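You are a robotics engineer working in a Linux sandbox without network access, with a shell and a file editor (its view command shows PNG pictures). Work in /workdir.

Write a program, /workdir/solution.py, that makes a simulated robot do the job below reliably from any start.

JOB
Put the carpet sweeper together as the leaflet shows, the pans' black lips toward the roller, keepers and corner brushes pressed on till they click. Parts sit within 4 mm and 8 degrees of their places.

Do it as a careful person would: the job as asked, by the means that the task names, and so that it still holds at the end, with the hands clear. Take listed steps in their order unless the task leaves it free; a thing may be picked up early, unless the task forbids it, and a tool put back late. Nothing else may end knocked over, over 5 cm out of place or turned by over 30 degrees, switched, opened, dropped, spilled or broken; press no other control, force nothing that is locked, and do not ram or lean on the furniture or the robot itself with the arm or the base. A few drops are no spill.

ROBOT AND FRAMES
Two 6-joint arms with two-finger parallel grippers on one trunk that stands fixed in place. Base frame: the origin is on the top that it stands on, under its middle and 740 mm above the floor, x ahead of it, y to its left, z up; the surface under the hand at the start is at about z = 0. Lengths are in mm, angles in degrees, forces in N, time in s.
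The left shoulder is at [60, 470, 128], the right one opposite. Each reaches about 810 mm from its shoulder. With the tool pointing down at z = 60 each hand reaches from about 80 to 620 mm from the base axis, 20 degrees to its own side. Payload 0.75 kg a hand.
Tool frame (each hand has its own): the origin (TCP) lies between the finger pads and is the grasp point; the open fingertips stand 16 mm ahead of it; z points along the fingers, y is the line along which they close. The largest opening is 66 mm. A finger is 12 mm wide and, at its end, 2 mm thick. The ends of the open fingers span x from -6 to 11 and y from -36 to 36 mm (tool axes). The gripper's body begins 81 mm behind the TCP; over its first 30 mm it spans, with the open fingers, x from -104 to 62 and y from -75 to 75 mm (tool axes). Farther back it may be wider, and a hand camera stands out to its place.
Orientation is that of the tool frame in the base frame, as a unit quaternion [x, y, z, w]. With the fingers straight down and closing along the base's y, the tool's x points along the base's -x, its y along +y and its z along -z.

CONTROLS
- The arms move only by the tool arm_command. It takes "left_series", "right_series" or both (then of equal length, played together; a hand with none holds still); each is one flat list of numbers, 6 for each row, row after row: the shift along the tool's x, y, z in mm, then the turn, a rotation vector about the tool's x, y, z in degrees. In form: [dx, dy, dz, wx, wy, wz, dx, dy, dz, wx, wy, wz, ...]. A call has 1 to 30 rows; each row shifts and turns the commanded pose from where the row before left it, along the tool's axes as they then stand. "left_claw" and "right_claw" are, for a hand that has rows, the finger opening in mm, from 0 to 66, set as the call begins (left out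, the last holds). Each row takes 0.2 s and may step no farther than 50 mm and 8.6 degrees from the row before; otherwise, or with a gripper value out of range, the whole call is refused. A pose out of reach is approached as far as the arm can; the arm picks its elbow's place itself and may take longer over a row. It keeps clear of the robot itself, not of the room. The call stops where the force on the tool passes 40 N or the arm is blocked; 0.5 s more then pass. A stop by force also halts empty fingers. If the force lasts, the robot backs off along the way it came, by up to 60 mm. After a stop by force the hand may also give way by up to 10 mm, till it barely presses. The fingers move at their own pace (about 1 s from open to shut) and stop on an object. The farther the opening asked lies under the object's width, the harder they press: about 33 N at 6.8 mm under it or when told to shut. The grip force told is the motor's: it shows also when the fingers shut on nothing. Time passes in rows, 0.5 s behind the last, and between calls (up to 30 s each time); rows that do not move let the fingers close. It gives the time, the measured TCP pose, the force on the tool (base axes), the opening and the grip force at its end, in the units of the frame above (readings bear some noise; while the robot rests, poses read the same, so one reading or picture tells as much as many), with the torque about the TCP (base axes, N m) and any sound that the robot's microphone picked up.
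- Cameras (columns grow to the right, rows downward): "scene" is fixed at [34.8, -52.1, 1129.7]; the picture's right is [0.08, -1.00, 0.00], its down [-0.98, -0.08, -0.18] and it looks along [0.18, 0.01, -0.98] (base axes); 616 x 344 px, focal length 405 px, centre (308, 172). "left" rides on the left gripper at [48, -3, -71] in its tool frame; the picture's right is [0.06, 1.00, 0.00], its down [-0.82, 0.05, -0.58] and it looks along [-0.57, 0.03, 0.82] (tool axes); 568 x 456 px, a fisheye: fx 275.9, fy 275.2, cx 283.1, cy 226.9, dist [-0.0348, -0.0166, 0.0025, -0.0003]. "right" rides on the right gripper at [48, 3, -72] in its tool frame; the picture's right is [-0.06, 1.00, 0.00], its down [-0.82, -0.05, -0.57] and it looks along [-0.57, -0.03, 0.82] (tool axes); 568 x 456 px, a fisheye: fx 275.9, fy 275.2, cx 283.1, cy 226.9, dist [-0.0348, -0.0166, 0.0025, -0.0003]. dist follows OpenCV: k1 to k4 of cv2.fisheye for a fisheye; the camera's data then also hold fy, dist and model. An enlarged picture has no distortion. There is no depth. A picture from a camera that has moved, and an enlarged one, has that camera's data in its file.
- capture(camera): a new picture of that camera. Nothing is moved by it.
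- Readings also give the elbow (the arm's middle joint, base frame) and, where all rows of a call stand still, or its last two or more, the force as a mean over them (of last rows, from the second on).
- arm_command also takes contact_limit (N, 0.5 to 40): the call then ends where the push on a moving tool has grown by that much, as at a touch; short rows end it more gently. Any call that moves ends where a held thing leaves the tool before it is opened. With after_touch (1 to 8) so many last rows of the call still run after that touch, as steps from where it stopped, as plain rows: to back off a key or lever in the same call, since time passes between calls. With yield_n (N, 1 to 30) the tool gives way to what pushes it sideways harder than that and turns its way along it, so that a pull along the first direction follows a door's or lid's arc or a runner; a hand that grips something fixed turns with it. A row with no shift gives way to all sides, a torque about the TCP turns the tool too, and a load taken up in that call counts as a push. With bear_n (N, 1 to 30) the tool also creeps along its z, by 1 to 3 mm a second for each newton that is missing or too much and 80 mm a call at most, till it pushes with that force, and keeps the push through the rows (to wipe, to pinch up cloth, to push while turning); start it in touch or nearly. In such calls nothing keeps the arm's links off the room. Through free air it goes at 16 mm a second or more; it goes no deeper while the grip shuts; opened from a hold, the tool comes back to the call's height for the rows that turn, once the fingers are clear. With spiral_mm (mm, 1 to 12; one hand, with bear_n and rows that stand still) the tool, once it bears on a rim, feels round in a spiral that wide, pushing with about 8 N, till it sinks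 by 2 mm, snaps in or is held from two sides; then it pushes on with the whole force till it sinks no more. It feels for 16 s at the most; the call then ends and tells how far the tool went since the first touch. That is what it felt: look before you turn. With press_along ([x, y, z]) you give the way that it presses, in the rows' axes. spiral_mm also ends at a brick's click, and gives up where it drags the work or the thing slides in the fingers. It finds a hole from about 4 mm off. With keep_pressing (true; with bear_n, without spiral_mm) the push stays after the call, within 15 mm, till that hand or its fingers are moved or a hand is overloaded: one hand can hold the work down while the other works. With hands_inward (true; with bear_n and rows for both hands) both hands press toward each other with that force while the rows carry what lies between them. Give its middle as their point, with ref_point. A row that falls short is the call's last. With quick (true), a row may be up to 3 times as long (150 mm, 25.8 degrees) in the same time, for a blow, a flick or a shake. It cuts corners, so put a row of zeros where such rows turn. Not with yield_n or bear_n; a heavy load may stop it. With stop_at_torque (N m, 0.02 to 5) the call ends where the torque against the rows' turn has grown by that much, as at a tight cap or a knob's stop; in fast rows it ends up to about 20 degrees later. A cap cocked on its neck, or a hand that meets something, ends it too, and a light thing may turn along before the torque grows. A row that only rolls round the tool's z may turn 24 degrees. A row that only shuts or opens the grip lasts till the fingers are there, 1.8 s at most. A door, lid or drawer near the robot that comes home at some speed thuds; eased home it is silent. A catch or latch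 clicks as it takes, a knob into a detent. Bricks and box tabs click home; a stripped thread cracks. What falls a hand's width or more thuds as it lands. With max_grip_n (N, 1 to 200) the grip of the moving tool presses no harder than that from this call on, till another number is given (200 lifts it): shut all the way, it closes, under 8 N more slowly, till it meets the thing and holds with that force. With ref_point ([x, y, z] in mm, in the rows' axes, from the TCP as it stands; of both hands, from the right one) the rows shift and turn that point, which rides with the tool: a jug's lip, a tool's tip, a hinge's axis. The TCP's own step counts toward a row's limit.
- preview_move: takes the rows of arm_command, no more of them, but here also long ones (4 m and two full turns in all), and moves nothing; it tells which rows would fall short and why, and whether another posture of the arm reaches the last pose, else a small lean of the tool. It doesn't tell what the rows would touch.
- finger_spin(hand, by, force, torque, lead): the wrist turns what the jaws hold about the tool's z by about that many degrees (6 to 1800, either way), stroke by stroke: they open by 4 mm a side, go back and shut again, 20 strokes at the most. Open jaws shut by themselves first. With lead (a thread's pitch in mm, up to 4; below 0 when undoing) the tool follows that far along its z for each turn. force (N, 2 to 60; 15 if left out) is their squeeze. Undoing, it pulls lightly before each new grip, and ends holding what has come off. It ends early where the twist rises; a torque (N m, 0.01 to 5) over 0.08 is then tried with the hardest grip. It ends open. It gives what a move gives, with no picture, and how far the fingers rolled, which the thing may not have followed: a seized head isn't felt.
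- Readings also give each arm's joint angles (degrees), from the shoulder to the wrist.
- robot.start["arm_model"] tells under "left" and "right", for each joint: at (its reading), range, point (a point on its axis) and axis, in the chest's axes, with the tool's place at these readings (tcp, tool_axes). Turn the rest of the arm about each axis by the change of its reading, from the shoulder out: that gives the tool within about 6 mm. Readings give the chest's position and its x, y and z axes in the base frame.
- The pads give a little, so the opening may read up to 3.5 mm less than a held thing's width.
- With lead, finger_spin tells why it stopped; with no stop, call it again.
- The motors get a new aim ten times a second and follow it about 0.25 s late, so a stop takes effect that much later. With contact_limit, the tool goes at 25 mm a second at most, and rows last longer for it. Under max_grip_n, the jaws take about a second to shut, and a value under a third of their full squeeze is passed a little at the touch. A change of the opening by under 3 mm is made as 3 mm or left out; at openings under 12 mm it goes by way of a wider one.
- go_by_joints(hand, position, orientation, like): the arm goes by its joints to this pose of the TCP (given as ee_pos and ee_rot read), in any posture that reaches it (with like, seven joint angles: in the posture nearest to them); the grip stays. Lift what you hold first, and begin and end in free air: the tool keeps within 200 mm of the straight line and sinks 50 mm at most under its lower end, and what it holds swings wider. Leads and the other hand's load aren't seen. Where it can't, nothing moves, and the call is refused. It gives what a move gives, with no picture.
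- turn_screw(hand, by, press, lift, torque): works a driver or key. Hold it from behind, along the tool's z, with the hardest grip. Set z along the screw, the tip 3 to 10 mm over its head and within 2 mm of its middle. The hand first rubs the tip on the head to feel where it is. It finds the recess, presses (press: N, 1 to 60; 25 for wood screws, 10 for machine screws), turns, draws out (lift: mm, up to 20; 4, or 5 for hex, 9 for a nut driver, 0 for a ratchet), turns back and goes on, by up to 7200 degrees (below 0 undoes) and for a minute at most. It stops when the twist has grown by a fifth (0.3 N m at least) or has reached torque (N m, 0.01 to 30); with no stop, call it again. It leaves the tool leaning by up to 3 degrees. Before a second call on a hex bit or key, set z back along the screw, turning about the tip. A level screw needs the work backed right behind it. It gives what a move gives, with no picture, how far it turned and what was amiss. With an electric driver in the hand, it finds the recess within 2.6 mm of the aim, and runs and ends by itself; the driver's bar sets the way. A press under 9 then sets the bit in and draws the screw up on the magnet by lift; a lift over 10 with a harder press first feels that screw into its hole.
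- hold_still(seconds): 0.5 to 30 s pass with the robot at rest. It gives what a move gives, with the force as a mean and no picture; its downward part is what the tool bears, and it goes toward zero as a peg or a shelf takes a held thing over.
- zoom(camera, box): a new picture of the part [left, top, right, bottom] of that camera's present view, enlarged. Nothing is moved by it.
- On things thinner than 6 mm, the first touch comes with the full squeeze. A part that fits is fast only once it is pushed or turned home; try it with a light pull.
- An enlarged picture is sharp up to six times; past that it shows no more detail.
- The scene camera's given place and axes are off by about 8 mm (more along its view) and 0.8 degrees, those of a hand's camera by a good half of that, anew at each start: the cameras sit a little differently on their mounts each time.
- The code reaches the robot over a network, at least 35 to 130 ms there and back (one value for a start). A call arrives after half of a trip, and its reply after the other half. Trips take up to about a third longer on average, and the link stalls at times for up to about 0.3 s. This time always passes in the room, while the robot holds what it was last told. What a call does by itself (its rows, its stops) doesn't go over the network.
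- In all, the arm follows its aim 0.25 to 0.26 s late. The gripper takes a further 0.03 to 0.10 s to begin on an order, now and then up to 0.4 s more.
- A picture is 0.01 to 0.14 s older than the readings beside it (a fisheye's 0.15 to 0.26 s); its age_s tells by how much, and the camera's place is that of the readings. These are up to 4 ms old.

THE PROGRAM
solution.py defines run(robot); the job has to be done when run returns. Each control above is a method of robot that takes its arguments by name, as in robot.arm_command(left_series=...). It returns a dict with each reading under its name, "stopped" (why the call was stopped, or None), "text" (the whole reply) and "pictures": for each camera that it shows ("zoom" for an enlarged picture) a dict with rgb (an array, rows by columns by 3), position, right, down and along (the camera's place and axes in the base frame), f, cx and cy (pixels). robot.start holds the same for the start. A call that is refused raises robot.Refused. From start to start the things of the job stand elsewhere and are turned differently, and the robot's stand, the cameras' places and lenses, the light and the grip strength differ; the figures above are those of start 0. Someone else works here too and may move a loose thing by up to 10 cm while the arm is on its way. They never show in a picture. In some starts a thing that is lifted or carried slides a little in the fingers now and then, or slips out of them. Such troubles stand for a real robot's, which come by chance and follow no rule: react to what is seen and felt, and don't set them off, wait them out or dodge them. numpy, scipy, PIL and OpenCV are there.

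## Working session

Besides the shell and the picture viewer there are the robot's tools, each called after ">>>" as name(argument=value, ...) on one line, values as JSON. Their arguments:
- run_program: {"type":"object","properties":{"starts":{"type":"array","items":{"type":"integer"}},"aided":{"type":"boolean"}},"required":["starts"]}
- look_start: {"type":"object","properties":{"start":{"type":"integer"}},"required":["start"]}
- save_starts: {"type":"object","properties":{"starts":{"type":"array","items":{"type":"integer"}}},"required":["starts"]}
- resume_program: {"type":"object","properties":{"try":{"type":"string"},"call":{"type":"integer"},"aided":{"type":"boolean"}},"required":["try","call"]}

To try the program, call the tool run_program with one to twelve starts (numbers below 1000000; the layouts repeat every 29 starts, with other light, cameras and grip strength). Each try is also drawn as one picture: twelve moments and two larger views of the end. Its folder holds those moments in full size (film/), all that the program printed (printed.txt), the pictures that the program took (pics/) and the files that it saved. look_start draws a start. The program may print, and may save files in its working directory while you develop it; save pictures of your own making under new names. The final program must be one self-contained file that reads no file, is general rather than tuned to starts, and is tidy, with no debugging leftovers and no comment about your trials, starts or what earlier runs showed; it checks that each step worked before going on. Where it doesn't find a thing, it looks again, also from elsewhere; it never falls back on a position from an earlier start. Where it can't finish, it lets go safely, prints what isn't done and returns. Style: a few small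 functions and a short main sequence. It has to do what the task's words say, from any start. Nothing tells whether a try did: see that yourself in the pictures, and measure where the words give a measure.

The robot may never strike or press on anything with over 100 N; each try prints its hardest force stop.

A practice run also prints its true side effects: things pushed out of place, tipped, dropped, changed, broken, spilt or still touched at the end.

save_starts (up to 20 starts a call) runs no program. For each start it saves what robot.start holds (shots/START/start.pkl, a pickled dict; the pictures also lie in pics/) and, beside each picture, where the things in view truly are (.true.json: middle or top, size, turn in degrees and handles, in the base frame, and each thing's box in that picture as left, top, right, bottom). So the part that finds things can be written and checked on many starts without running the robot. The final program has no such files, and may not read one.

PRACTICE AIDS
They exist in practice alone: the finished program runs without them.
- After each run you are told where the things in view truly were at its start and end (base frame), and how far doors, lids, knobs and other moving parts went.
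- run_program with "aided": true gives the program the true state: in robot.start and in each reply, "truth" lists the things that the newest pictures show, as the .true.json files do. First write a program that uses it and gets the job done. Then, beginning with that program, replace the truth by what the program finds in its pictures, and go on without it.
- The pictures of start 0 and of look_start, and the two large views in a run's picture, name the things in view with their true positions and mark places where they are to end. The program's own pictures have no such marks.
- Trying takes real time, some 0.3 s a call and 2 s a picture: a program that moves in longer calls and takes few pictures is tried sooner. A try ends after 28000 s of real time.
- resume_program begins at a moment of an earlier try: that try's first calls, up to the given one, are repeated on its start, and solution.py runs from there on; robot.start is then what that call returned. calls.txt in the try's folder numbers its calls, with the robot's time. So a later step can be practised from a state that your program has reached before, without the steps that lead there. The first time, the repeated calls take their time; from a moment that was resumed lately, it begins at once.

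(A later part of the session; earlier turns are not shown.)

>>> run_program(starts=[0,1,7,11,5,24], aided=true)

```text
start 0: the program ran to its end; ended at 760 s after 454 calls; force stops 1, the hardest at 41 N; side effects: none; picture: runs/020_start0/film.png
truly, at the start (base frame, mm): carpet sweeper housing middle [347.0, -9.0, 24.0], turned -91.0 degrees; brush roller middle [467.0, 300.0, 29.0], turned -90.0 degrees; sweeper comb middle [403.0, 300.0, 31.0], turned -90.0 degrees; dust pan middle [475.0, -310.0, 30.0], turned -90.0 degrees; sweeper wheel middle [309.0, -214.0, 31.0], turned -90.0 degrees; sweeper wheel middle [309.0, -278.0, 31.0], turned -90.0 degrees; sweeper comb middle [358.0, 300.0, 31.0], turned -90.0 degrees; dust pan middle [388.0, -310.0, 30.0], turned -90.0 degrees; sweeper wheel middle [309.0, -342.0, 31.0], turned -90.0 degrees; sweeper wheel middle [309.0, -406.0, 31.0], turned -90.0 degrees; axle keeper middle [107.0, 170.0, 12.0], turned 7.0 degrees; corner brush middle [119.0, -230.0, 12.0], turned -152.0 degrees; corner brush middle [218.0, -426.0, 16.0], turned -1.0 degrees; axle keeper middle [232.0, 344.0, 15.0], turned 82.0 degrees; corner brush middle [461.0, -194.0, 16.0], turned 106.0 degrees; corner brush middle [86.0, -348.0, 12.0], turned 110.0 degrees
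truly, at the end (base frame, mm): carpet sweeper housing middle [347.0, -9.0, 24.0], turned -92.0 degrees; brush roller middle [346.0, -9.0, 38.0], turned 88.0 degrees; sweeper comb middle [317.0, -9.0, 35.0], turned 88.0 degrees; dust pan middle [421.0, -10.0, 31.0], turned -92.0 degrees; sweeper wheel middle [309.0, -214.0, 31.0], turned -90.0 degrees; sweeper wheel middle [309.0, -278.0, 31.0], turned -90.0 degrees; sweeper comb middle [377.0, -11.0, 35.0], turned -92.0 degrees; dust pan middle [276.0, -6.0, 31.0], turned 89.0 degrees; sweeper wheel middle [309.0, -342.0, 31.0], turned -90.0 degrees; sweeper wheel middle [309.0, -406.0, 31.0], turned -90.0 degrees; axle keeper middle [107.0, 170.0, 12.0], turned 7.0 degrees; corner brush middle [436.0, -122.0, 50.0], turned 174.0 degrees; axle keeper middle [232.0, 344.0, 15.0], turned 82.0 degrees; corner brush middle [443.0, 100.0, 50.0], turned -29.0 degrees; corner brush middle [252.0, -116.0, 73.0], turned 30.0 degrees; parts tray middle [363.0, 300.0, 18.0], turned -90.0 degrees

start 1: the program ran to its end; ended at 1128 s after 670 calls; force stops 0; side effects: none; picture: runs/020_start1/film.png
truly, at the start (base frame, mm): carpet sweeper housing middle [341.0, 15.0, 24.0], turned -89.0 degrees; brush roller middle [460.0, 321.0, 29.0], turned -93.0 degrees; sweeper comb middle [395.0, 324.0, 31.0], turned -93.0 degrees; dust pan middle [475.0, -310.0, 30.0], turned -90.0 degrees; sweeper wheel middle [309.0, -214.0, 31.0], turned -90.0 degrees; sweeper wheel middle [309.0, -278.0, 31.0], turned -90.0 degrees; sweeper comb middle [350.0, 326.0, 31.0], turned -93.0 degrees; dust pan middle [388.0, -310.0, 30.0], turned -90.0 degrees; sweeper wheel middle [309.0, -342.0, 31.0], turned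 -90.0 degrees; sweeper wheel middle [309.0, -406.0, 31.0], turned -90.0 degrees; axle keeper middle [549.0, 315.0, 14.0], turned -152.0 degrees; corner brush middle [192.0, -102.0, 12.0], turned 31.0 degrees; corner brush middle [172.0, -286.0, 12.0], turned 175.0 degrees; axle keeper middle [109.0, -34.0, 12.0], turned 8.0 degrees; corner brush middle [118.0, -192.0, 12.0], turned -124.0 degrees; corner brush middle [225.0, -214.0, 16.0], turned -71.0 degrees
truly, at the end (base frame, mm): carpet sweeper housing middle [341.0, 15.0, 24.0], turned -89.0 degrees; brush roller middle [341.0, 17.0, 38.0], turned 91.0 degrees; sweeper comb middle [311.0, 14.0, 35.0], turned 91.0 degrees; dust pan middle [412.0, 14.0, 31.0], turned -89.0 degrees; sweeper wheel middle [394.0, -96.0, 36.0], turned -89.0 degrees; sweeper wheel middle [290.0, -98.0, 36.0], turned 91.0 degrees; sweeper comb middle [371.0, 16.0, 35.0], turned 91.0 degrees; dust pan middle [268.0, 13.0, 31.0], turned 91.0 degrees; sweeper wheel middle [287.0, 125.0, 36.0], turned -89.0 degrees; sweeper wheel middle [392.0, 128.0, 36.0], turned 92.0 degrees; axle keeper middle [342.0, -75.0, 49.0], turned 91.0 degrees; corner brush middle [432.0, 127.0, 50.0], turned -41.0 degrees; corner brush middle [247.0, 125.0, 50.0], turned -77.0 degrees; axle keeper middle [340.0, 105.0, 49.0], turned 90.0 degrees; corner brush middle [435.0, -95.0, 50.0], turned -17.0 degrees; corner brush middle [250.0, -97.0, 50.0], turned 35.0 degrees

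start 7: the program ran to its end; ended at 782 s after 438 calls; force stops 0; side effects: none; picture: runs/020_start7/film.png
truly, at the start (base frame, mm): carpet sweeper housing middle [337.0, 31.0, 24.0], turned -90.0 degrees; brush roller middle [467.0, 350.0, 29.0], turned -90.0 degrees; sweeper comb middle [403.0, 350.0, 31.0], turned -90.0 degrees; dust pan middle [412.0, -242.0, 30.0], turned 81.0 degrees; sweeper wheel middle [309.0, -164.0, 31.0], turned -90.0 degrees; sweeper wheel middle [309.0, -228.0, 31.0], turned -90.0 degrees; sweeper comb middle [358.0, 350.0, 31.0], turned -90.0 degrees; dust pan middle [46.0, -262.0, 26.0], turned 124.0 degrees; sweeper wheel middle [309.0, -292.0, 31.0], turned -90.0 degrees; sweeper wheel middle [309.0, -356.0, 31.0], turned -90.0 degrees; axle keeper middle [103.0, 112.0, 12.0], turned 146.0 degrees; corner brush middle [494.0, -13.0, 12.0], turned 14.0 degrees; corner brush middle [449.0, -375.0, 16.0], turned 34.0 degrees; axle keeper middle [239.0, 424.0, 15.0], turned -72.0 degrees; corner brush middle [247.0, -459.0, 12.0], turned 143.0 degrees; corner brush middle [117.0, -78.0, 12.0], turned -96.0 degrees
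truly, at the end (base frame, mm): carpet sweeper housing middle [325.0, 33.0, 24.0], turned -90.0 degrees; brush roller middle [326.0, 32.0, 38.0], turned 90.0 degrees; sweeper comb middle [356.0, 32.0, 35.0], turned 90.0 degrees; dust pan middle [412.0, -242.0, 30.0], turned 81.0 degrees; sweeper wheel middle [309.0, -164.0, 31.0], turned -90.0 degrees; sweeper wheel middle [309.0, -228.0, 31.0], turned -90.0 degrees; sweeper comb middle [350.0, 23.0, 62.0], turned -89.0 degrees; dust pan middle [46.0, -262.0, 26.0], turned 124.0 degrees; sweeper wheel middle [309.0, -292.0, 31.0], turned -90.0 degrees; sweeper wheel middle [309.0, -356.0, 31.0], turned -90.0 degrees; axle keeper middle [103.0, 112.0, 12.0], turned 146.0 degrees; corner brush middle [494.0, -13.0, 12.0], turned 14.0 degrees; corner brush middle [449.0, -375.0, 16.0], turned 34.0 degrees; axle keeper middle [239.0, 424.0, 15.0], turned -72.0 degrees; corner brush middle [247.0, -459.0, 12.0], turned 143.0 degrees; corner brush middle [117.0, -78.0, 12.0], turned -96.0 degrees

start 11: the program ran to its end; ended at 2332 s after 1260 calls; force stops 0; side effects: none; picture: runs/020_start11/film.png
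truly, at the start (base frame, mm): carpet sweeper housing middle [329.0, -124.0, 24.0], turned -87.0 degrees; brush roller middle [467.0, 200.0, 29.0], turned -90.0 degrees; sweeper comb middle [403.0, 200.0, 31.0], turned -90.0 degrees; dust pan middle [475.0, -410.0, 30.0], turned -90.0 degrees; sweeper wheel middle [309.0, -314.0, 31.0], turned -90.0 degrees; sweeper wheel middle [309.0, -378.0, 31.0], turned -90.0 degrees; sweeper comb middle [358.0, 200.0, 31.0], turned -90.0 degrees; dust pan middle [388.0, -410.0, 30.0], turned -90.0 degrees; sweeper wheel middle [309.0, -442.0, 31.0], turned -90.0 degrees; sweeper wheel middle [309.0, -506.0, 31.0], turned -90.0 degrees; axle keeper middle [303.0, 200.0, 18.0], turned 0.0 degrees; corner brush middle [289.0, -587.0, 12.0], turned -138.0 degrees; corner brush middle [161.0, -108.0, 12.0], turned -30.0 degrees; axle keeper middle [122.0, 208.0, 12.0], turned 9.0 degrees; corner brush middle [338.0, -584.0, 12.0], turned 61.0 degrees; corner brush middle [57.0, -144.0, 12.0], turned -107.0 degrees
truly, at the end (base frame, mm): carpet sweeper housing middle [279.0, -107.0, 24.0], turned -83.0 degrees; brush roller middle [280.0, -108.0, 38.0], turned -83.0 degrees; sweeper comb middle [317.0, -117.0, 50.0], turned -82.0 degrees; dust pan middle [475.0, -410.0, 30.0], turned -90.0 degrees; sweeper wheel middle [309.0, -314.0, 31.0], turned -90.0 degrees; sweeper wheel middle [309.0, -378.0, 31.0], turned -90.0 degrees; sweeper comb middle [309.0, -102.0, 35.0], turned 97.0 degrees; dust pan middle [388.0, -410.0, 30.0], turned -90.0 degrees; sweeper wheel middle [309.0, -442.0, 31.0], turned -90.0 degrees; sweeper wheel middle [309.0, -506.0, 31.0], turned -90.0 degrees; axle keeper middle [303.0, 200.0, 18.0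], turned 0.0 degrees; corner brush middle [289.0, -587.0, 12.0], turned -138.0 degrees; corner brush middle [154.0, -109.0, 12.0], turned -29.0 degrees; axle keeper middle [122.0, 208.0, 12.0], turned 9.0 degrees; corner brush middle [338.0, -584.0, 12.0], turned 61.0 degrees; corner brush middle [57.0, -144.0, 12.0], turned -107.0 degrees

start 5: the program ran to its end; ended at 1359 s after 674 calls; force stops 2, the hardest at 46 N; side effects: none; picture: runs/020_start5/film.png
truly, at the start (base frame, mm): carpet sweeper housing middle [328.0, -10.0, 24.0], turned -90.0 degrees; brush roller middle [467.0, 300.0, 29.0], turned -90.0 degrees; sweeper comb middle [403.0, 300.0, 31.0], turned -90.0 degrees; dust pan middle [475.0, -310.0, 30.0], turned -90.0 degrees; sweeper wheel middle [309.0, -214.0, 31.0], turned -90.0 degrees; sweeper wheel middle [309.0, -278.0, 31.0], turned -90.0 degrees; sweeper comb middle [358.0, 300.0, 31.0], turned -90.0 degrees; dust pan middle [590.0, -334.0, 26.0], turned 87.0 degrees; sweeper wheel middle [309.0, -342.0, 31.0], turned -90.0 degrees; sweeper wheel middle [309.0, -406.0, 31.0], turned -90.0 degrees; axle keeper middle [198.0, 233.0, 14.0], turned 12.0 degrees; corner brush middle [372.0, -464.0, 12.0], turned -177.0 degrees; corner brush middle [68.0, -141.0, 12.0], turned 17.0 degrees; axle keeper middle [251.0, 300.0, 18.0], turned 0.0 degrees; corner brush middle [413.0, -192.0, 16.0], turned -5.0 degrees; corner brush middle [134.0, -166.0, 12.0], turned 167.0 degrees
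truly, at the end (base frame, mm): carpet sweeper housing middle [328.0, -7.0, 24.0], turned -90.0 degrees; brush roller middle [328.0, -6.0, 38.0], turned 90.0 degrees; sweeper comb middle [375.0, -32.0, 45.0], turned 89.0 degrees; dust pan middle [475.0, -310.0, 30.0], turned -90.0 degrees; sweeper wheel middle [309.0, -214.0, 31.0], turned -90.0 degrees; sweeper wheel middle [309.0, -278.0, 31.0], turned -90.0 degrees; sweeper comb middle [358.0, -6.0, 35.0], turned 90.0 degrees; dust pan middle [590.0, -334.0, 26.0], turned 87.0 degrees; sweeper wheel middle [309.0, -342.0, 31.0], turned -90.0 degrees; sweeper wheel middle [309.0, -406.0, 31.0], turned -90.0 degrees; axle keeper middle [197.0, 233.0, 14.0], turned 12.0 degrees; corner brush middle [372.0, -464.0, 12.0], turned -177.0 degrees; corner brush middle [68.0, -141.0, 12.0], turned 17.0 degrees; axle keeper middle [250.0, 300.0, 18.0], turned 0.0 degrees; corner brush middle [413.0, -192.0, 16.0], turned -5.0 degrees; corner brush middle [134.0, -166.0, 12.0], turned 167.0 degrees

start 24: the program ran to its end; ended at 1051 s after 699 calls; force stops 0; side effects: none; picture: runs/020_start24/film.png
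truly, at the start (base frame, mm): carpet sweeper housing middle [320.0, -113.0, 24.0], turned -89.0 degrees; brush roller middle [467.0, 200.0, 29.0], turned -90.0 degrees; sweeper comb middle [403.0, 200.0, 31.0], turned -90.0 degrees; dust pan middle [450.0, -397.0, 30.0], turned -89.0 degrees; sweeper wheel middle [282.0, -304.0, 31.0], turned -89.0 degrees; sweeper wheel middle [283.0, -368.0, 31.0], turned -89.0 degrees; sweeper comb middle [358.0, 200.0, 31.0], turned -90.0 degrees; dust pan middle [540.0, -463.0, 26.0], turned 93.0 degrees; sweeper wheel middle [284.0, -432.0, 31.0], turned -89.0 degrees; sweeper wheel middle [285.0, -496.0, 31.0], turned -89.0 degrees; axle keeper middle [303.0, 200.0, 18.0], turned 0.0 degrees; corner brush middle [481.0, -122.0, 12.0], turned 18.0 degrees; corner brush middle [304.0, -636.0, 12.0], turned -169.0 degrees; axle keeper middle [193.0, 189.0, 14.0], turned 30.0 degrees; corner brush middle [450.0, -514.0, 16.0], turned -10.0 degrees; corner brush middle [158.0, -582.0, 12.0], turned -124.0 degrees
truly, at the end (base frame, mm): carpet sweeper housing middle [321.0, -113.0, 24.0], turned -89.0 degrees; brush roller middle [321.0, -111.0, 38.0], turned 91.0 degrees; sweeper comb middle [292.0, -114.0, 35.0], turned -89.0 degrees; dust pan middle [394.0, -110.0, 31.0], turned -89.0 degrees; sweeper wheel middle [282.0, -304.0, 31.0], turned -89.0 degrees; sweeper wheel middle [283.0, -368.0, 31.0], turned -89.0 degrees; sweeper comb middle [352.0, -112.0, 35.0], turned -89.0 degrees; dust pan middle [249.0, -114.0, 31.0], turned 91.0 degrees; sweeper wheel middle [284.0, -432.0, 31.0], turned -89.0 degrees; sweeper wheel middle [285.0, -496.0, 31.0], turned -89.0 degrees; axle keeper middle [304.0, 200.0, 18.0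], turned 0.0 degrees; corner brush middle [412.0, 0.0, 50.0], turned 96.0 degrees; corner brush middle [304.0, -636.0, 12.0], turned -169.0 degrees; axle keeper middle [194.0, 189.0, 14.0], turned 30.0 degrees; corner brush middle [416.0, -222.0, 50.0], turned 50.0 degrees; corner brush middle [158.0, -582.0, 12.0], turned -124.0 degrees
```

```bash
cd /workdir/runs; sed -n '/^wheel 0/,$p' 020_start1/out.txt | grep -v '  held\|  housing\|  part\|^    ' | cut -c1-130 | head -120
```

```text
wheel 0 366
 plan right 0 cost 0.3 0.4 0.0 to [393. -97.  35.  -0.   0.   1.]
  grip 14.0 32.3 [-0.3  0.7  1.   0.1  0.3  0.1]
  hover [ 0.2  0.4 18.3  0.2 -0.2 -0. ]
  touch [-0.3, -0.6, 6.1]
  down [ 1.1  0.1 -0.2  0.1 -0.4  0.1] [-0.3, -0.6, 6.1]
  seat [-0.2 -0.5  0.1 -0.  -0.7  0.1]
  left [-0.2 -0.5 -1.  -0.3 -0.6 -0.2]
wheel 1 390
 plan right 0 cost 0.3 0.3 4.6 to [162.  11.  25.   0.   0. 120.]
  grip 14.0 32.8 [ 0.1 -0.3  0.8  0.2  0.2 -0.2]
  down [-0.6  1.6 -0.6  0.   0.1  0. ] [-1.4, -3.3, 5.4]
wheel 1 410
 plan left 0 cost 0.3 0.3 0.0 to [390. 127.  37.  -0.  -0.   1.]
  grip 14.1 32.9 [-0.2  0.1 -0.1  0.8  0.1 -0.4]
  hover [ 0.  -0.1 18.3  0.3 -0.2  0.1]
  down [ 0.2 -1.2 -0.5  0.2 -0.3  0.2] [0.1, -0.9, 7.9]
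  seat [ 0.4 -1.5  0.1  0.1  0.2  0.6]
  left [-0.3 -1.2 -1.1  0.7  0.   0.9]
wheel 2 434
 plan right 0 cost 0.3 0.3 0.0 to [290. -96.  37.  -0.  -0.   1.]
  grip 14.0 33.0 [-0.3 -0.5  0.4  0.3  0.1  0.2]
  hover [-0.1 -0.3 18.5 -0.1  0.4  0.3]
  touch [-1.0, -1.1, 6.4]
  down [-1.2  0.6  0.1  0.4  0.3  0.3] [-1.0, -1.1, 6.4]
  seat [0.1 1.4 0.5 0.2 0.3 0.5]
  left [-0.   1.5  0.3  0.3  0.4  0.3]
wheel 3 459
 plan right 0 cost 0.3 0.8 4.6 to [157.  87.  25.   0.   0. 120.]
  grip 14.0 33.5 [ 0.2  0.1  1.2  0.1  0.1 -0.1]
  down [ 2.  -1.6  0.2 -0.5 -0.2 -0. ] [-0.8, -2.5, 4.7]
wheel 3 475
 plan left 0 cost 0.3 0.3 0.0 to [286. 124.  36.   0.   0.   1.]
  grip 14.1 33.3 [ 0.2 -0.1  0.9  0.3  0.   0.2]
  hover [-5.6 -1.1 16.7 -0.1 -0.3 -0.1]
  down [-0.2 -0.6 -0.7  0.2 -0.3 -0.1] [1.4, -0.2, 8.9]
  seat [-0.8 -0.3 -0.3  0.  -0.3  0. ]
  left [-0.5 -0.2 -1.   0.3 -0.2  0.1]
keeper 0 502
 plan left 5 cost 0.4 1.7 0.0 to [340. 104.  47.   0.  -0.  91.]
  grip 11.2 32.5 [-0.2  0.1  0.8 -0.4 -0.3  0.2]
  hover [ 1.1  0.9 13.   0.2 -0.4  0. ]
  down [-0.   0.3  4.5 -0.1 -0.  -0. ] [1.3, -0.6, 9.5]
  seat [-1.1 -0.8  4.6 -0.6 -0.1  0.2]
  hover [ 0.1 -0.2 12.7 -0.1 -0.3 -0.1]
  down [-0.  -0.8  0.4 -0.1 -0.5  0. ] [0.1, -1.8, 1.3]
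  seat [-0.1 -0.7  0.6 -0.3 -0.5 -0. ]
  left [ 0.3  0.2  0.2 -1.5 -0.3  0.2]
  tips [ 1.5 -0.6 -0.7 -0.1] [-3.7, 4.2, 3.5] [ 0.09  0.   -1.  ]
  push 18 [ 0.1 -0.2 -0.3 -0. ] [1.1, -0.6, 16.4]
  push 18 [ 0.1 -0.2 -0.1 -0. ] [-0.6, 0.1, 5.4]
  touch [0.4, 0.1, 6.7]
  tips [ 0.3 -0.5  2.8 -0.3] [0.4, 0.1, 6.7] [ 0. -0. -1.]
  push 18 [ 0.1 -0.1 -0.2  0. ] [-2.6, 1.9, 15.4]
  push 18 [ 0.2 -0.3  0.   0. ] [-1.4, 1.1, 3.4]
  tips [ 1.7 -0.2 -0.8 -0.2] [-3.6, 3.6, 2.6] [ 0.09  0.   -1.  ]
  push 24 [ 0.1 -0.  -0.3 -0. ] [0.0, -1.7, 17.1]
  push 24 [0.1 0.  0.  0. ] [-1.8, 2.3, 1.9]
  touch [0.0, 0.0, 4.9]
  tips [ 1.2 -1.5  2.9 -0.3] [0.0, 0.0, 4.9] [ 0. -0. -1.]
  push 24 [-0.1  0.1 -0.3 -0. ] [0.7, -0.9, 20.0]
  push 24 [-0.1  0.1 -0.1 -0. ] [-1.8, 1.8, 4.9]
  tips [ 1.7 -1.9 -0.8 -0.1] [-1.4, 0.6, 0.4] [ 0.09  0.   -1.  ]
  push 30 [-0.1  0.  -0.4  0.2] [1.0, -1.2, 25.9]
  push 30 [-0.4  0.8  0.2  0. ] [-3.0, 4.1, -0.7]
  touch [0.5, -0.3, 6.4]
  tips [ 1.5 -2.1  2.8  0.1] [0.5, -0.3, 6.4] [ 0. -0. -1.]
  push 30 [ 0.  -0.  -0.3 -0. ] [0.1, -0.9, 26.3]
  push 30 [ 0. -0. -0. -0.] [0.4, -1.4, 4.7]
keeper 1 585
 plan left 6 cost 3.0 0.3 7.7 to [127.  98.  12.   0.   0.  30.]
  grip 10.8 33.1 [-0.4  0.1 -0.5  0.2  0.9 -0.3]
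  down [-1.1 -3.  -0.3 -0.2 -0.  -0. ] [-0.7, 1.2, 2.7]
keeper 1 605
 plan right 7 cost 0.7 3.0 0.0 to [342. -76.  46.   0.  -0.  91.]
  grip 11.1 33.1 [-0.4 -0.4  1.3  0.1  0.1  0.2]
  hover [-0.2  0.3 12.1  0.1 -0.7 -0. ]
  down [ 0.3 -0.7  1.1 -0.1 -0.5 -0.2] [3.8, 4.1, 2.5]
  seat [ 0.4 -0.9  1.4  0.5 -0.6 -0.3]
  left [ 0.3  0.4  1.3 -0.8  0.8 -0.4]
  tips [1.1 1.4 0.4 0.1] [-1.0, 0.9, 1.0] [ 0.17  0.04 -0.98]
  push 18 [-0.4 -0.3 -0.9 -0. ] [0.5, -0.5, 12.8]
  push 18 [-0.5 -0.2 -0.7 -0. ] [-2.1, -1.6, 3.1]
  tips [ 0.5  0.5  1.2 -0. ] [-2.5, -5.0, 6.6] [ 0.  0. -1.]
  push 18 [ 0.2  0.1 -0.1 -0. ] [-1.2, -0.9, 15.7]
  push 18 [ 0.1  0.1  0.1 -0. ] [-0.9, -2.0, 3.9]
  tips [-0.2  0.8 -0.1 -0. ] [-4.4, -4.0, 3.4] [ 0.15  0.09 -0.98]
  push 24 [-0.  -0.3 -0.3 -0. ] [0.0, -0.2, 18.7]
  push 24 [-0.1 -0.2 -0.1 -0. ] [-2.3, -1.5, 3.9]
  tips [0.8 0.2 1.  0.2] [-3.5, -4.8, 7.0] [ 0.  0. -1.]
  push 24 [ 0.2 -0.1 -0.2  0. ] [-0.1, -0.2, 18.4]
  push 24 [0. 0. 0. 0.] [-0.1, 0.2, 4.7]
  tips [ 0.4 -0.  -0.1  0.3] [-0.7, -1.6, 3.0] [ 0.15  0.09 -0.98]
  push 30 [-0.5 -0.6 -0.5  0. ] [2.0, 1.8, 22.2]
  push 30 [-1.  -1.3 -0.2 -0. ] [-0.1, 1.2, 3.7]
  tips [ 0.6  1.1  1.1 -0.2] [-1.8, -0.3, 5.8] [ 0.  0. -1.]
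  push 30 [ 0.2 -0.2 -0.3  0. ] [0.4, 1.4, 25.0]
  push 30 [ 0.  -0.1  0.   0. ] [0.1, 0.3, 4.3]
DONE
```

```bash
cd /workdir/runs; for s in 0 7 11 5 24; do echo == $s; grep -v '^  ' 020_start$s/out.txt | grep -v '^ plan'| cut -c1-200 | head -40; tail -1 020_start$s/out.txt; done
```

```text
== 0
moved 0.12896919469710022 14
cal [0.7 0.7 0.6 0.6 0.7 0.9 0.8 0.6 0.6 1.1 0.6 0.6 0.6 0.5]
roller 0 73
comb 0 94
comb 1 121
pan 0 142
pan 1 164
corner brush 0 193
corner brush 1 224
corner brush 1 246
corner brush 2 291
corner brush: the corner brush does not lie in its place; looking again
 spot corner brush [(np.float32(0.27), [255.0, -113.0, 15.0])]
corner brush 2 319
corner brush: stopped in row 3 (right hand): the force on the tool passed its limit at 41 N (the readings are from after the stop); the commanded pose is now the measured one; looking again
 spot corner brush []
 spot corner brush []
 spot corner brush []
 spot corner brush []
 spot corner brush []
 spot corner brush []
 spot corner brush []
corner brush 2 454
Traceback (most recent call last):
lib.GiveUp: no way to bring the corner brush to its place
lib.GiveUp: no way to bring the corner brush to its place
== 7
moved 0.100224134690328 14
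cal [1.1 1.1 0.6 0.7 1.9 0.7 0.9 0.6 0.7 0.5 0.4 0.6 1.2 1.3]
roller 0 73
comb 0 102
comb: the comb does not lie in its place; looking again
 spot comb [(np.float32(0.68), [366.0, 28.0, 29.0])]
comb 0 138
comb: the comb does not lie in its place; looking again
 spot comb []
 spot comb []
 spot comb []
 spot comb []
 spot comb []
 spot comb []
 spot comb []
comb 0 347
comb: the comb is not where it was; looking again
 spot comb [(np.float32(0.34), [347.0, 15.0, 6.0])]
 spot comb []
 spot comb []
 spot comb []
 spot comb []
 spot comb []
 spot comb []
comb 0 438
Traceback (most recent call last):
lib.GiveUp: no way to bring the comb to its place
lib.GiveUp: no way to bring the comb to its place
== 11
moved 0.1304849460271206 14
cal [0.7 0.7 0.6 0.6 0.6 0.9 0.5 0.6 1.2 0.8 0.3 0.4 0.6 1.2]
roller 0 73
comb 0 117
comb: the comb does not lie in its place; looking again
 spot comb [(np.float32(0.83), [360.0, -112.0, 30.0])]
comb 0 153
comb: the comb does not lie in its place; looking again
 spot comb []
 spot comb []
 spot comb []
 spot comb []
 spot comb []
 spot comb []
 spot comb []
comb 0 366
comb: the fingers missed the comb; looking again
 spot comb [(np.float32(0.58), [355.0, -97.0, 30.0])]
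 spot comb []
 spot comb []
 spot comb []
 spot comb []
 spot comb []
 spot comb []
comb 0 462
comb: the fingers missed the comb; looking again
 spot comb [(np.float32(0.6), [357.0, -93.0, 29.0])]
 spot comb []
 spot comb []
 spot comb []
 spot comb []
 spot comb []
 spot comb []
comb 0 558
comb: the fingers missed the comb; looking again
 spot comb [(np.float32(0.61), [357.0, -94.0, 29.0])]
 spot comb []
 spot comb []
 spot comb []
 spot comb []
lib.GiveUp: a comb would not go into its place
== 5
moved 0.12062256313372711 14
cal [0.7 1.2 1.1 1.8 0.5 0.8 0.6 0.6 0.8 0.9 0.8 0.6 0.8 1.1]
roller 0 73
comb 0 107
comb: the comb does not lie in its place; looking again
 spot comb [(np.float32(0.44), [363.0, -12.0, 30.0])]
comb 0 148
comb: the comb does not lie in its place; looking again
 spot comb [(np.float32(0.44), [363.0, -10.0, 30.0])]
comb 0 187
comb: stopped in row 4 (left hand): the force on the tool passed its limit at 41 N (the readings are from after the stop); the commanded pose is now the measured one; looking again
 spot comb []
 spot comb []
 spot comb []
 spot comb []
 spot comb []
 spot comb []
 spot comb []
comb 0 344
comb: the comb has been moved; looking again
 spot comb [(np.float32(0.53), [368.0, -13.0, 30.0])]
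 spot comb []
 spot comb []
 spot comb []
 spot comb []
 spot comb []
 spot comb []
comb 0 435
comb: stopped in row 4 (right hand): the force on the tool passed its limit at 46 N (the readings are from after the stop); the commanded pose is now the measured one; looking again
 spot comb []
 spot comb []
 spot comb []
 spot comb []
 spot comb [(np.float32(0.31), [359.0, -25.0, 38.0])]
 spot comb []
 spot comb []
comb 0 570
comb: the fingers missed the comb; looking again
 spot comb []
 spot comb [(np.float32(0.27), [381.0, -34.0, 31.0])]
lib.GiveUp: no way to bring the comb to its place
== 24
moved 0.29001655386387615 14
cal [1.1 1.  1.2 1.2 0.5 0.8 0.8 0.3 1.3 0.8 0.4 0.7 0.5 0.9]
roller 0 73
roller: the roller does not lie in its place; looking again
 spot roller [(np.float32(0.59), [327.0, -112.0, 28.0])]
roller 0 118
roller: the roller does not lie in its place; looking again
 spot roller []
 spot roller [(np.float32(0.39), [292.0, -367.0, 26.0])]
roller 0 153
roller: the roller is not where it was; looking again
 spot roller [(np.float32(0.6), [325.0, -99.0, 24.0]), (np.float32(0.25), [157.0, -489.0, 24.0])]
roller 0 160
roller: the roller slipped out of the fingers; looking again
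 spot roller []
 spot roller [(np.float32(0.59), [334.0, -109.0, 28.0])]
roller 0 180
roller: the fingers missed the roller; looking again
 spot roller [(np.float32(0.57), [333.0, -108.0, 23.0])]
roller 0 194
roller: the fingers missed the roller; looking again
 spot roller [(np.float32(0.65), [337.0, -109.0, 26.0])]
roller 0 206
roller: the fingers missed the roller; looking again
 spot roller [(np.float32(0.62), [337.0, -109.0, 27.0])]
roller 0 224
roller: the fingers missed the roller; looking again
 spot roller [(np.float32(0.61), [336.0, -110.0, 27.0])]
roller 0 239
roller: the fingers missed the roller; looking again
 spot roller []
 spot roller [(np.float32(0.64), [340.0, -107.0, 32.0]), (np.float32(0.36), [291.0, -426.0, 25.0])]
roller 0 254
comb 0 276
comb: the comb does not lie in its place; looking again
 spot comb [(np.float32(0.79), [358.0, -109.0, 30.0])]
comb 0 311
comb: the comb does not lie in its place; looking again
 spot comb [(np.float32(0.78), [358.0, -107.0, 30.0])]
comb 0 339
lib.Setback: stopped in row 8 (right hand): the arm was blocked (forearm on something outside); the commanded pose is now the measured one
```

```bash
cd /workdir/dev; export OMP_NUM_THREADS=1 OPENBLAS_NUM_THREADS=1; ls ../runs/020_start1/film; python3 - <<'E'
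import pickle
L=pickle.load(open('/workdir/runs/020_start1/log.pkl','rb'))
last=None
for n in sorted(L['truth']):
    k=[(t['centre'],t['yaw'],t['tilt'],t['foot_top_z']) for t in L['truth'][n] if 'keeper' in t['name'] and 40<t['centre'][2]<56]
    if k!=last and n>500: print(n,k)
    last=k
for c in L['calls']:
    if c[3].get('heard'): print(c[0],c[3]['heard'])
E
python3 fits.py 020_1 514:535 615:630 -c 3 -s 1.1 -h 300
```

```text
00_0s.png
01_36s.png
02_73s.png
03_131s.png
04_190s.png
05_266s.png
06_376s.png
07_523s.png
08_681s.png
09_856s.png
10_1004s.png
11_1128s.png
526 [([340.0, 104.0, 53.0], 91.0, 0, [41.0, 65.0])]
528 []
531 [([340.0, 105.0, 49.0], 91.0, 1, [37.0, 61.0])]
533 [([340.0, 105.0, 49.0], 91.0, 0, [37.0, 60.0])]
540 [([340.0, 105.0, 49.0], 90.0, 1, [36.0, 62.0])]
543 [([340.0, 105.0, 49.0], 91.0, 0, [37.0, 60.0])]
545 [([340.0, 105.0, 49.0], 90.0, 0, [37.0, 61.0])]
546 [([340.0, 105.0, 49.0], 91.0, 1, [36.0, 62.0])]
550 [([340.0, 105.0, 49.0], 90.0, 0, [37.0, 60.0])]
559 [([340.0, 105.0, 49.0], 90.0, 1, [36.0, 62.0])]
560 [([340.0, 105.0, 49.0], 90.0, 1, [36.0, 61.0])]
561 [([340.0, 105.0, 49.0], 90.0, 1, [36.0, 62.0])]
562 [([340.0, 105.0, 49.0], 90.0, 0, [37.0, 60.0])]
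565 [([340.0, 105.0, 49.0], 91.0, 0, [37.0, 61.0])]
566 [([340.0, 105.0, 49.0], 91.0, 0, [37.0, 60.0])]
567 [([340.0, 105.0, 49.0], 91.0, 1, [36.0, 62.0])]
571 [([340.0, 105.0, 49.0], 90.0, 0, [37.0, 60.0])]
575 [([340.0, 105.0, 49.0], 90.0, 1, [36.0, 62.0])]
576 [([340.0, 105.0, 49.0], 90.0, 1, [36.0, 61.0])]
577 [([340.0, 105.0, 49.0], 90.0, 1, [36.0, 62.0])]
578 [([340.0, 105.0, 49.0], 91.0, 0, [37.0, 60.0])]
581 [([340.0, 105.0, 49.0], 91.0, 1, [36.0, 62.0])]
583 [([340.0, 105.0, 49.0], 91.0, 1, [36.0, 61.0])]
584 [([340.0, 105.0, 49.0], 91.0, 1, [36.0, 62.0])]
585 [([340.0, 105.0, 49.0], 90.0, 0, [37.0, 60.0])]
598 [([127.0, 99.0, 41.0], 30.0, 1, [29.0, 54.0]), ([340.0, 105.0, 49.0], 90.0, 0, [37.0, 60.0])]
600 [([340.0, 105.0, 49.0], 90.0, 0, [37.0, 60.0])]
617 [([127.0, 96.0, 55.0], 30.0, 1, [43.0, 67.0]), ([340.0, 105.0, 49.0], 90.0, 0, [37.0, 60.0])]
618 [([340.0, 105.0, 49.0], 90.0, 0, [37.0, 60.0])]
625 [([342.0, -75.0, 49.0], 90.0, 1, [36.0, 61.0]), ([340.0, 105.0, 49.0], 90.0, 0, [37.0, 60.0])]
627 [([342.0, -75.0, 49.0], 90.0, 0, [37.0, 60.0]), ([340.0, 105.0, 49.0], 90.0, 0, [37.0, 60.0])]
634 [([342.0, -75.0, 49.0], 91.0, 1, [36.0, 61.0]), ([340.0, 105.0, 49.0], 90.0, 0, [37.0, 60.0])]
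635 [([342.0, -75.0, 49.0], 91.0, 1, [36.0, 62.0]), ([340.0, 105.0, 49.0], 90.0, 0, [37.0, 60.0])]
637 [([342.0, -75.0, 49.0], 90.0, 0, [37.0, 60.0]), ([340.0, 105.0, 49.0], 90.0, 0, [37.0, 60.0])]
640 [([342.0, -75.0, 49.0], 90.0, 1, [36.0, 62.0]), ([340.0, 105.0, 49.0], 90.0, 0, [37.0, 60.0])]
643 [([342.0, -75.0, 49.0], 91.0, 0, [37.0, 60.0]), ([340.0, 105.0, 49.0], 90.0, 0, [37.0, 60.0])]
647 [([342.0, -75.0, 49.0], 91.0, 1, [36.0, 62.0]), ([340.0, 105.0, 49.0], 90.0, 0, [37.0, 60.0])]
648 [([342.0, -75.0, 49.0], 91.0, 1, [36.0, 61.0]), ([340.0, 105.0, 49.0], 90.0, 0, [37.0, 60.0])]
649 [([342.0, -75.0, 49.0], 91.0, 1, [36.0, 62.0]), ([340.0, 105.0, 49.0], 90.0, 0, [37.0, 60.0])]
650 [([342.0, -75.0, 49.0], 91.0, 0, [37.0, 60.0]), ([340.0, 105.0, 49.0], 90.0, 0, [37.0, 60.0])]
654 [([342.0, -75.0, 49.0], 91.0, 1, [36.0, 62.0]), ([340.0, 105.0, 49.0], 90.0, 0, [37.0, 60.0])]
657 [([342.0, -75.0, 49.0], 91.0, 0, [37.0, 60.0]), ([340.0, 105.0, 49.0], 90.0, 0, [37.0, 60.0])]
660 [([342.0, -75.0, 49.0], 91.0, 1, [36.0, 62.0]), ([340.0, 105.0, 49.0], 90.0, 0, [37.0, 60.0])]
661 [([342.0, -75.0, 49.0], 91.0, 1, [36.0, 61.0]), ([340.0, 105.0, 49.0], 90.0, 0, [37.0, 60.0])]
662 [([342.0, -75.0, 49.0], 91.0, 1, [36.0, 62.0]), ([340.0, 105.0, 49.0], 90.0, 0, [37.0, 60.0])]
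663 [([341.0, -75.0, 49.0], 90.0, 0, [37.0, 60.0]), ([340.0, 105.0, 49.0], 90.0, 0, [37.0, 60.0])]
666 [([342.0, -75.0, 49.0], 90.0, 1, [36.0, 62.0]), ([340.0, 105.0, 49.0], 90.0, 0, [37.0, 60.0])]
667 [([342.0, -75.0, 49.0], 90.0, 1, [36.0, 61.0]), ([340.0, 105.0, 49.0], 90.0, 0, [37.0, 60.0])]
668 [([342.0, -75.0, 49.0], 90.0, 1, [36.0, 62.0]), ([340.0, 105.0, 49.0], 90.0, 0, [37.0, 60.0])]
669 [([342.0, -75.0, 49.0], 91.0, 0, [37.0, 60.0]), ([340.0, 105.0, 49.0], 90.0, 0, [37.0, 60.0])]
238 snap
282 snap
331 snap
364 snap
```

View /workdir/out/a.png

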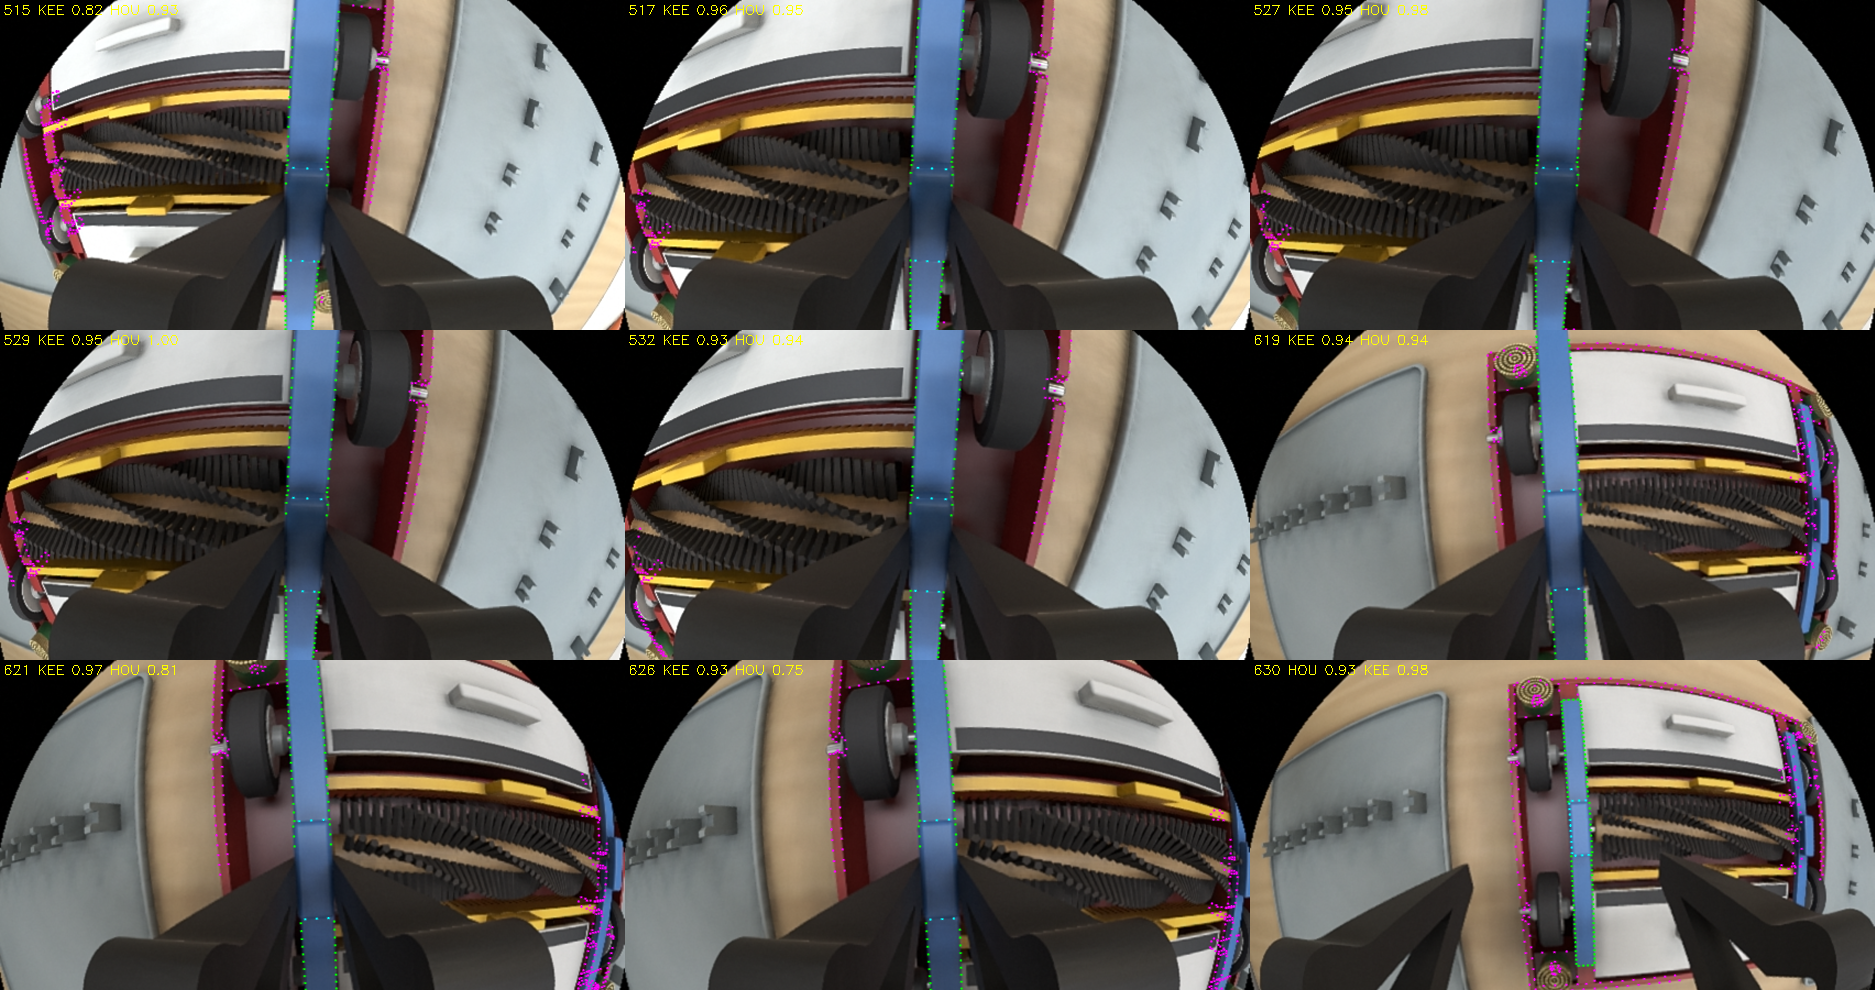

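```bash
cd /workdir/runs; sed -n '/^comb 0 102/,/^comb 0 138/p' 020_start7/out.txt | tail -22 | cut -c1-120; sed -n '/^comb 0 117/,/^comb 0 153/p' 020_start11/out.txt | tail -12| cut -c1-120;  sed -n '/^comb 0 107/,/^comb 0 148/p' 020_start5/out.txt | tail -12| cut -c1-120; sed -n '/^roller 0 73/,/^roller 0 118/p' 020_start24/out.txt | grep -v 'held\|housing' | tail -22| cut -c1-120; sed -n '/^corner brush 2 291/,/^corner brush 2 319/p' 020_start0/out.txt | cut -c1-120
```

```text
comb 0 102
 plan left 6 cost 0.3 0.8 0.0 to [367.  31.  35.   0.  -0.  -0.]
  part 1.0 0.86 [-0.1 -0.2 -0.2 -0.   0.1 -0.1]
  part 0.99 0.89 [ 0.1  0.7  1.   0.  -0.1 -0. ]
  part 0.94 0.82 [-0.4 -2.   1.3  0.  -0.2  0. ]
  grip 4.0 22.5 [-0.3 -0.  -0.9 -0.3 -0.9 -0.1]
  held 0.88 [-0.5  1.2  0.7  0.1 -1.   0.3] 4.0
  housing 0.92 [-1.4 -0.3 -0.5 -0.3  0.   0. ]
  held 0.92 [-0.7  0.8  0.7  0.1 -0.7  0.1] 4.0
  housing 0.99 [-0.4 -0.1  0.5  0.1 -0.  -0.1]
  hover [-0.2 -0.7 19.6  0.4 -1.7  0.2]
  touch [0.4, 1.3, 7.0]
  down [-2.1  0.1  3.6  0.7 -1.5  0.3] [0.4, 1.3, 7.0]
  held 0.92 [-0.6  0.2  0.3  0.3 -0.3 -0.1] 4.0
  housing 0.98 [-0.3 -0.1 -0.   0.1  0.  -0. ]
  seat [-0.2  1.   3.9  1.1 -1.9  0.3]
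  housing 0.91 [ 0.8 -0.1 -0.  -0.2  0.1  0.1]
  part 0.99 0.88 [-0.7  0.3  1.   1.7  1.2 -0.1]
  left [-0.1  1.3  4.9  2.6 -0.6  0.1]
comb: the comb does not lie in its place; looking again
 spot comb [(np.float32(0.68), [366.0, 28.0, 29.0])]
comb 0 138
  housing 0.79 [-0.5  1.1  2.3  0.1  0.  -0.1]
  hover [-0.  -0.8 19.6 -0.9 -0.6 -0. ]
  down [ 0.   0.3  1.  -0.7 -0.7  0.2] [-2.2, 5.9, 5.9]
  held 0.97 [-0.2 -0.3  1.1  0.2 -0.1  0. ] 3.8
  housing 0.68 [ 0.3 -0.6 -0.8 -0.1 -0.   0.1]
  seat [-0.6  0.2  3.5 -0.7 -0.9  0. ]
  housing 0.93 [ 0.3 -0.5 -0.1  0.1 -0.  -0. ]
  part 0.99 0.84 [0.5 1.8 2.5 0.1 0.3 0. ]
  left [ 0.1  1.5  6.  -0.6 -0.6  0. ]
comb: the comb does not lie in its place; looking again
 spot comb [(np.float32(0.83), [360.0, -112.0, 30.0])]
comb 0 153
  hover [ 0.3 -0.2 20.1 -0.2 -0.3 -0.1]
  touch [-0.8, 0.9, 6.4]
  down [-1.4 -1.3  3.1 -0.2 -0.1  0.1] [-0.8, 0.9, 6.4]
  held 0.95 [-0.3 -0.1  0.4 -0.1 -0.1 -0.2] 3.9
  housing 0.82 [ 0.3 -0.1  0.1  0.   0.  -0. ]
  seat [ 0.2  0.1  3.8 -0.3 -0.2 -0. ]
  housing 0.92 [-0.2 -0.  -0.2  0.1 -0.  -0. ]
  part 0.97 0.74 [ 0.3 -0.8  1.7 -1.   0.3 -0. ]
  left [ 0.3 -0.7  5.7 -1.3  0.1 -0. ]
comb: the comb does not lie in its place; looking again
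 spot comb [(np.float32(0.44), [363.0, -12.0, 30.0])]
comb 0 148
roller 0 73
 plan left 3 cost 2.0 2.8 0.0 to [ 327. -110.   38.    0.    0.    2.]
  part 0.79 0.72 [ 0.3  0.   0.  -0.3 -0.   0.5]
  part 0.76 0.74 [ 0.7  0.9 -0.4 -0.1  0.   0.3]
  part 0.72 0.79 [0.3 0.5 1.8 0.2 0.  0.3]
  grip 40.6 32.6 [-0.7 -0.1 -0.9 -0.3 -0.2 -0.1]
  hover [ 0.1  0.1 11.8  1.4  0.7 -0.2]
  down [-0.2 -2.4  4.7  0.8  0.6 -0.2] [2.6, -4.1, 1.2]
  seat [ 1.3 -3.3  5.1  0.9  0.5 -0.4]
  hover [-0.   0.5 12.3  0.5  0.2 -0.1]
  down [-1.  -1.5  2.1 -0.1  0.2  0.1] [-0.2, 0.0, 1.0]
  seat [ 0.4 -2.   1.8 -0.3  0.1 -0.1]
  part 0.76 0.77 [-0.7  0.6  0.4  0.5  0.  -0.1]
  left [ 0.3 -1.8  3.2  0.2  0.1 -0.1]
roller: the roller does not lie in its place; looking again
 spot roller [(np.float32(0.59), [327.0, -112.0, 28.0])]
roller 0 118
corner brush 2 291
 plan right 6 cost 0.3 0.3 0.0 to [ 256. -114.   48.    0.   -0.   -0.]
  part 0.9 0.32 [ 0.   0.7 -1.2  0.   0.  -0. ]
  part 0.97 0.36 [ 0.4 -0.1 -0.2  0.   0.  -0. ]
  part 0.84 0.47 [ 0.3  0.5  0.4  0.  -0.   0. ]
  grip 20.4 32.7 [-0.2  0.6  0.6 -0.1  0.5  0.1]
  held 0.89 [ 0.  -0.4 -0.2  0.4 -0.2 -0. ] 20.4
  housing 0.87 [ 1.   1.   0.6 -0.4 -0.2  0. ]
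  held 0.91 [ 0.  -0.3  0.1  0.3 -0.1  0. ] 20.4
  housing 0.93 [-0.1  0.2 -0.3  0.   0.3  0. ]
  hover [ 0.1  0.2 14.9  0.2 -0.2 -0.1]
  down [ 0.8  1.3  0.9  0.2 -0.1 -0.2] [1.2, 0.6, 9.4]
  held 0.9 [ 0.1 -0.3  0.1  0.2 -0.2 -0. ] 20.4
  housing 0.76 [0.2 0.2 0.  0.  0.  0. ]
  seat [ 0.1  0.7  0.8  0.3 -0.2 -0.2]
  housing 0.88 [ 0.   0.1  0.9  0.1 -0.2 -0.1]
  part 0.98 0.37 [ 0.9  0.2 -3.9  1.3 -2.   0. ]
  left [ 1.2  0.6 -3.5  1.5 -2.  -0.1]
corner brush: the corner brush does not lie in its place; looking again
 spot corner brush [(np.float32(0.27), [255.0, -113.0, 15.0])]
corner brush 2 319
```

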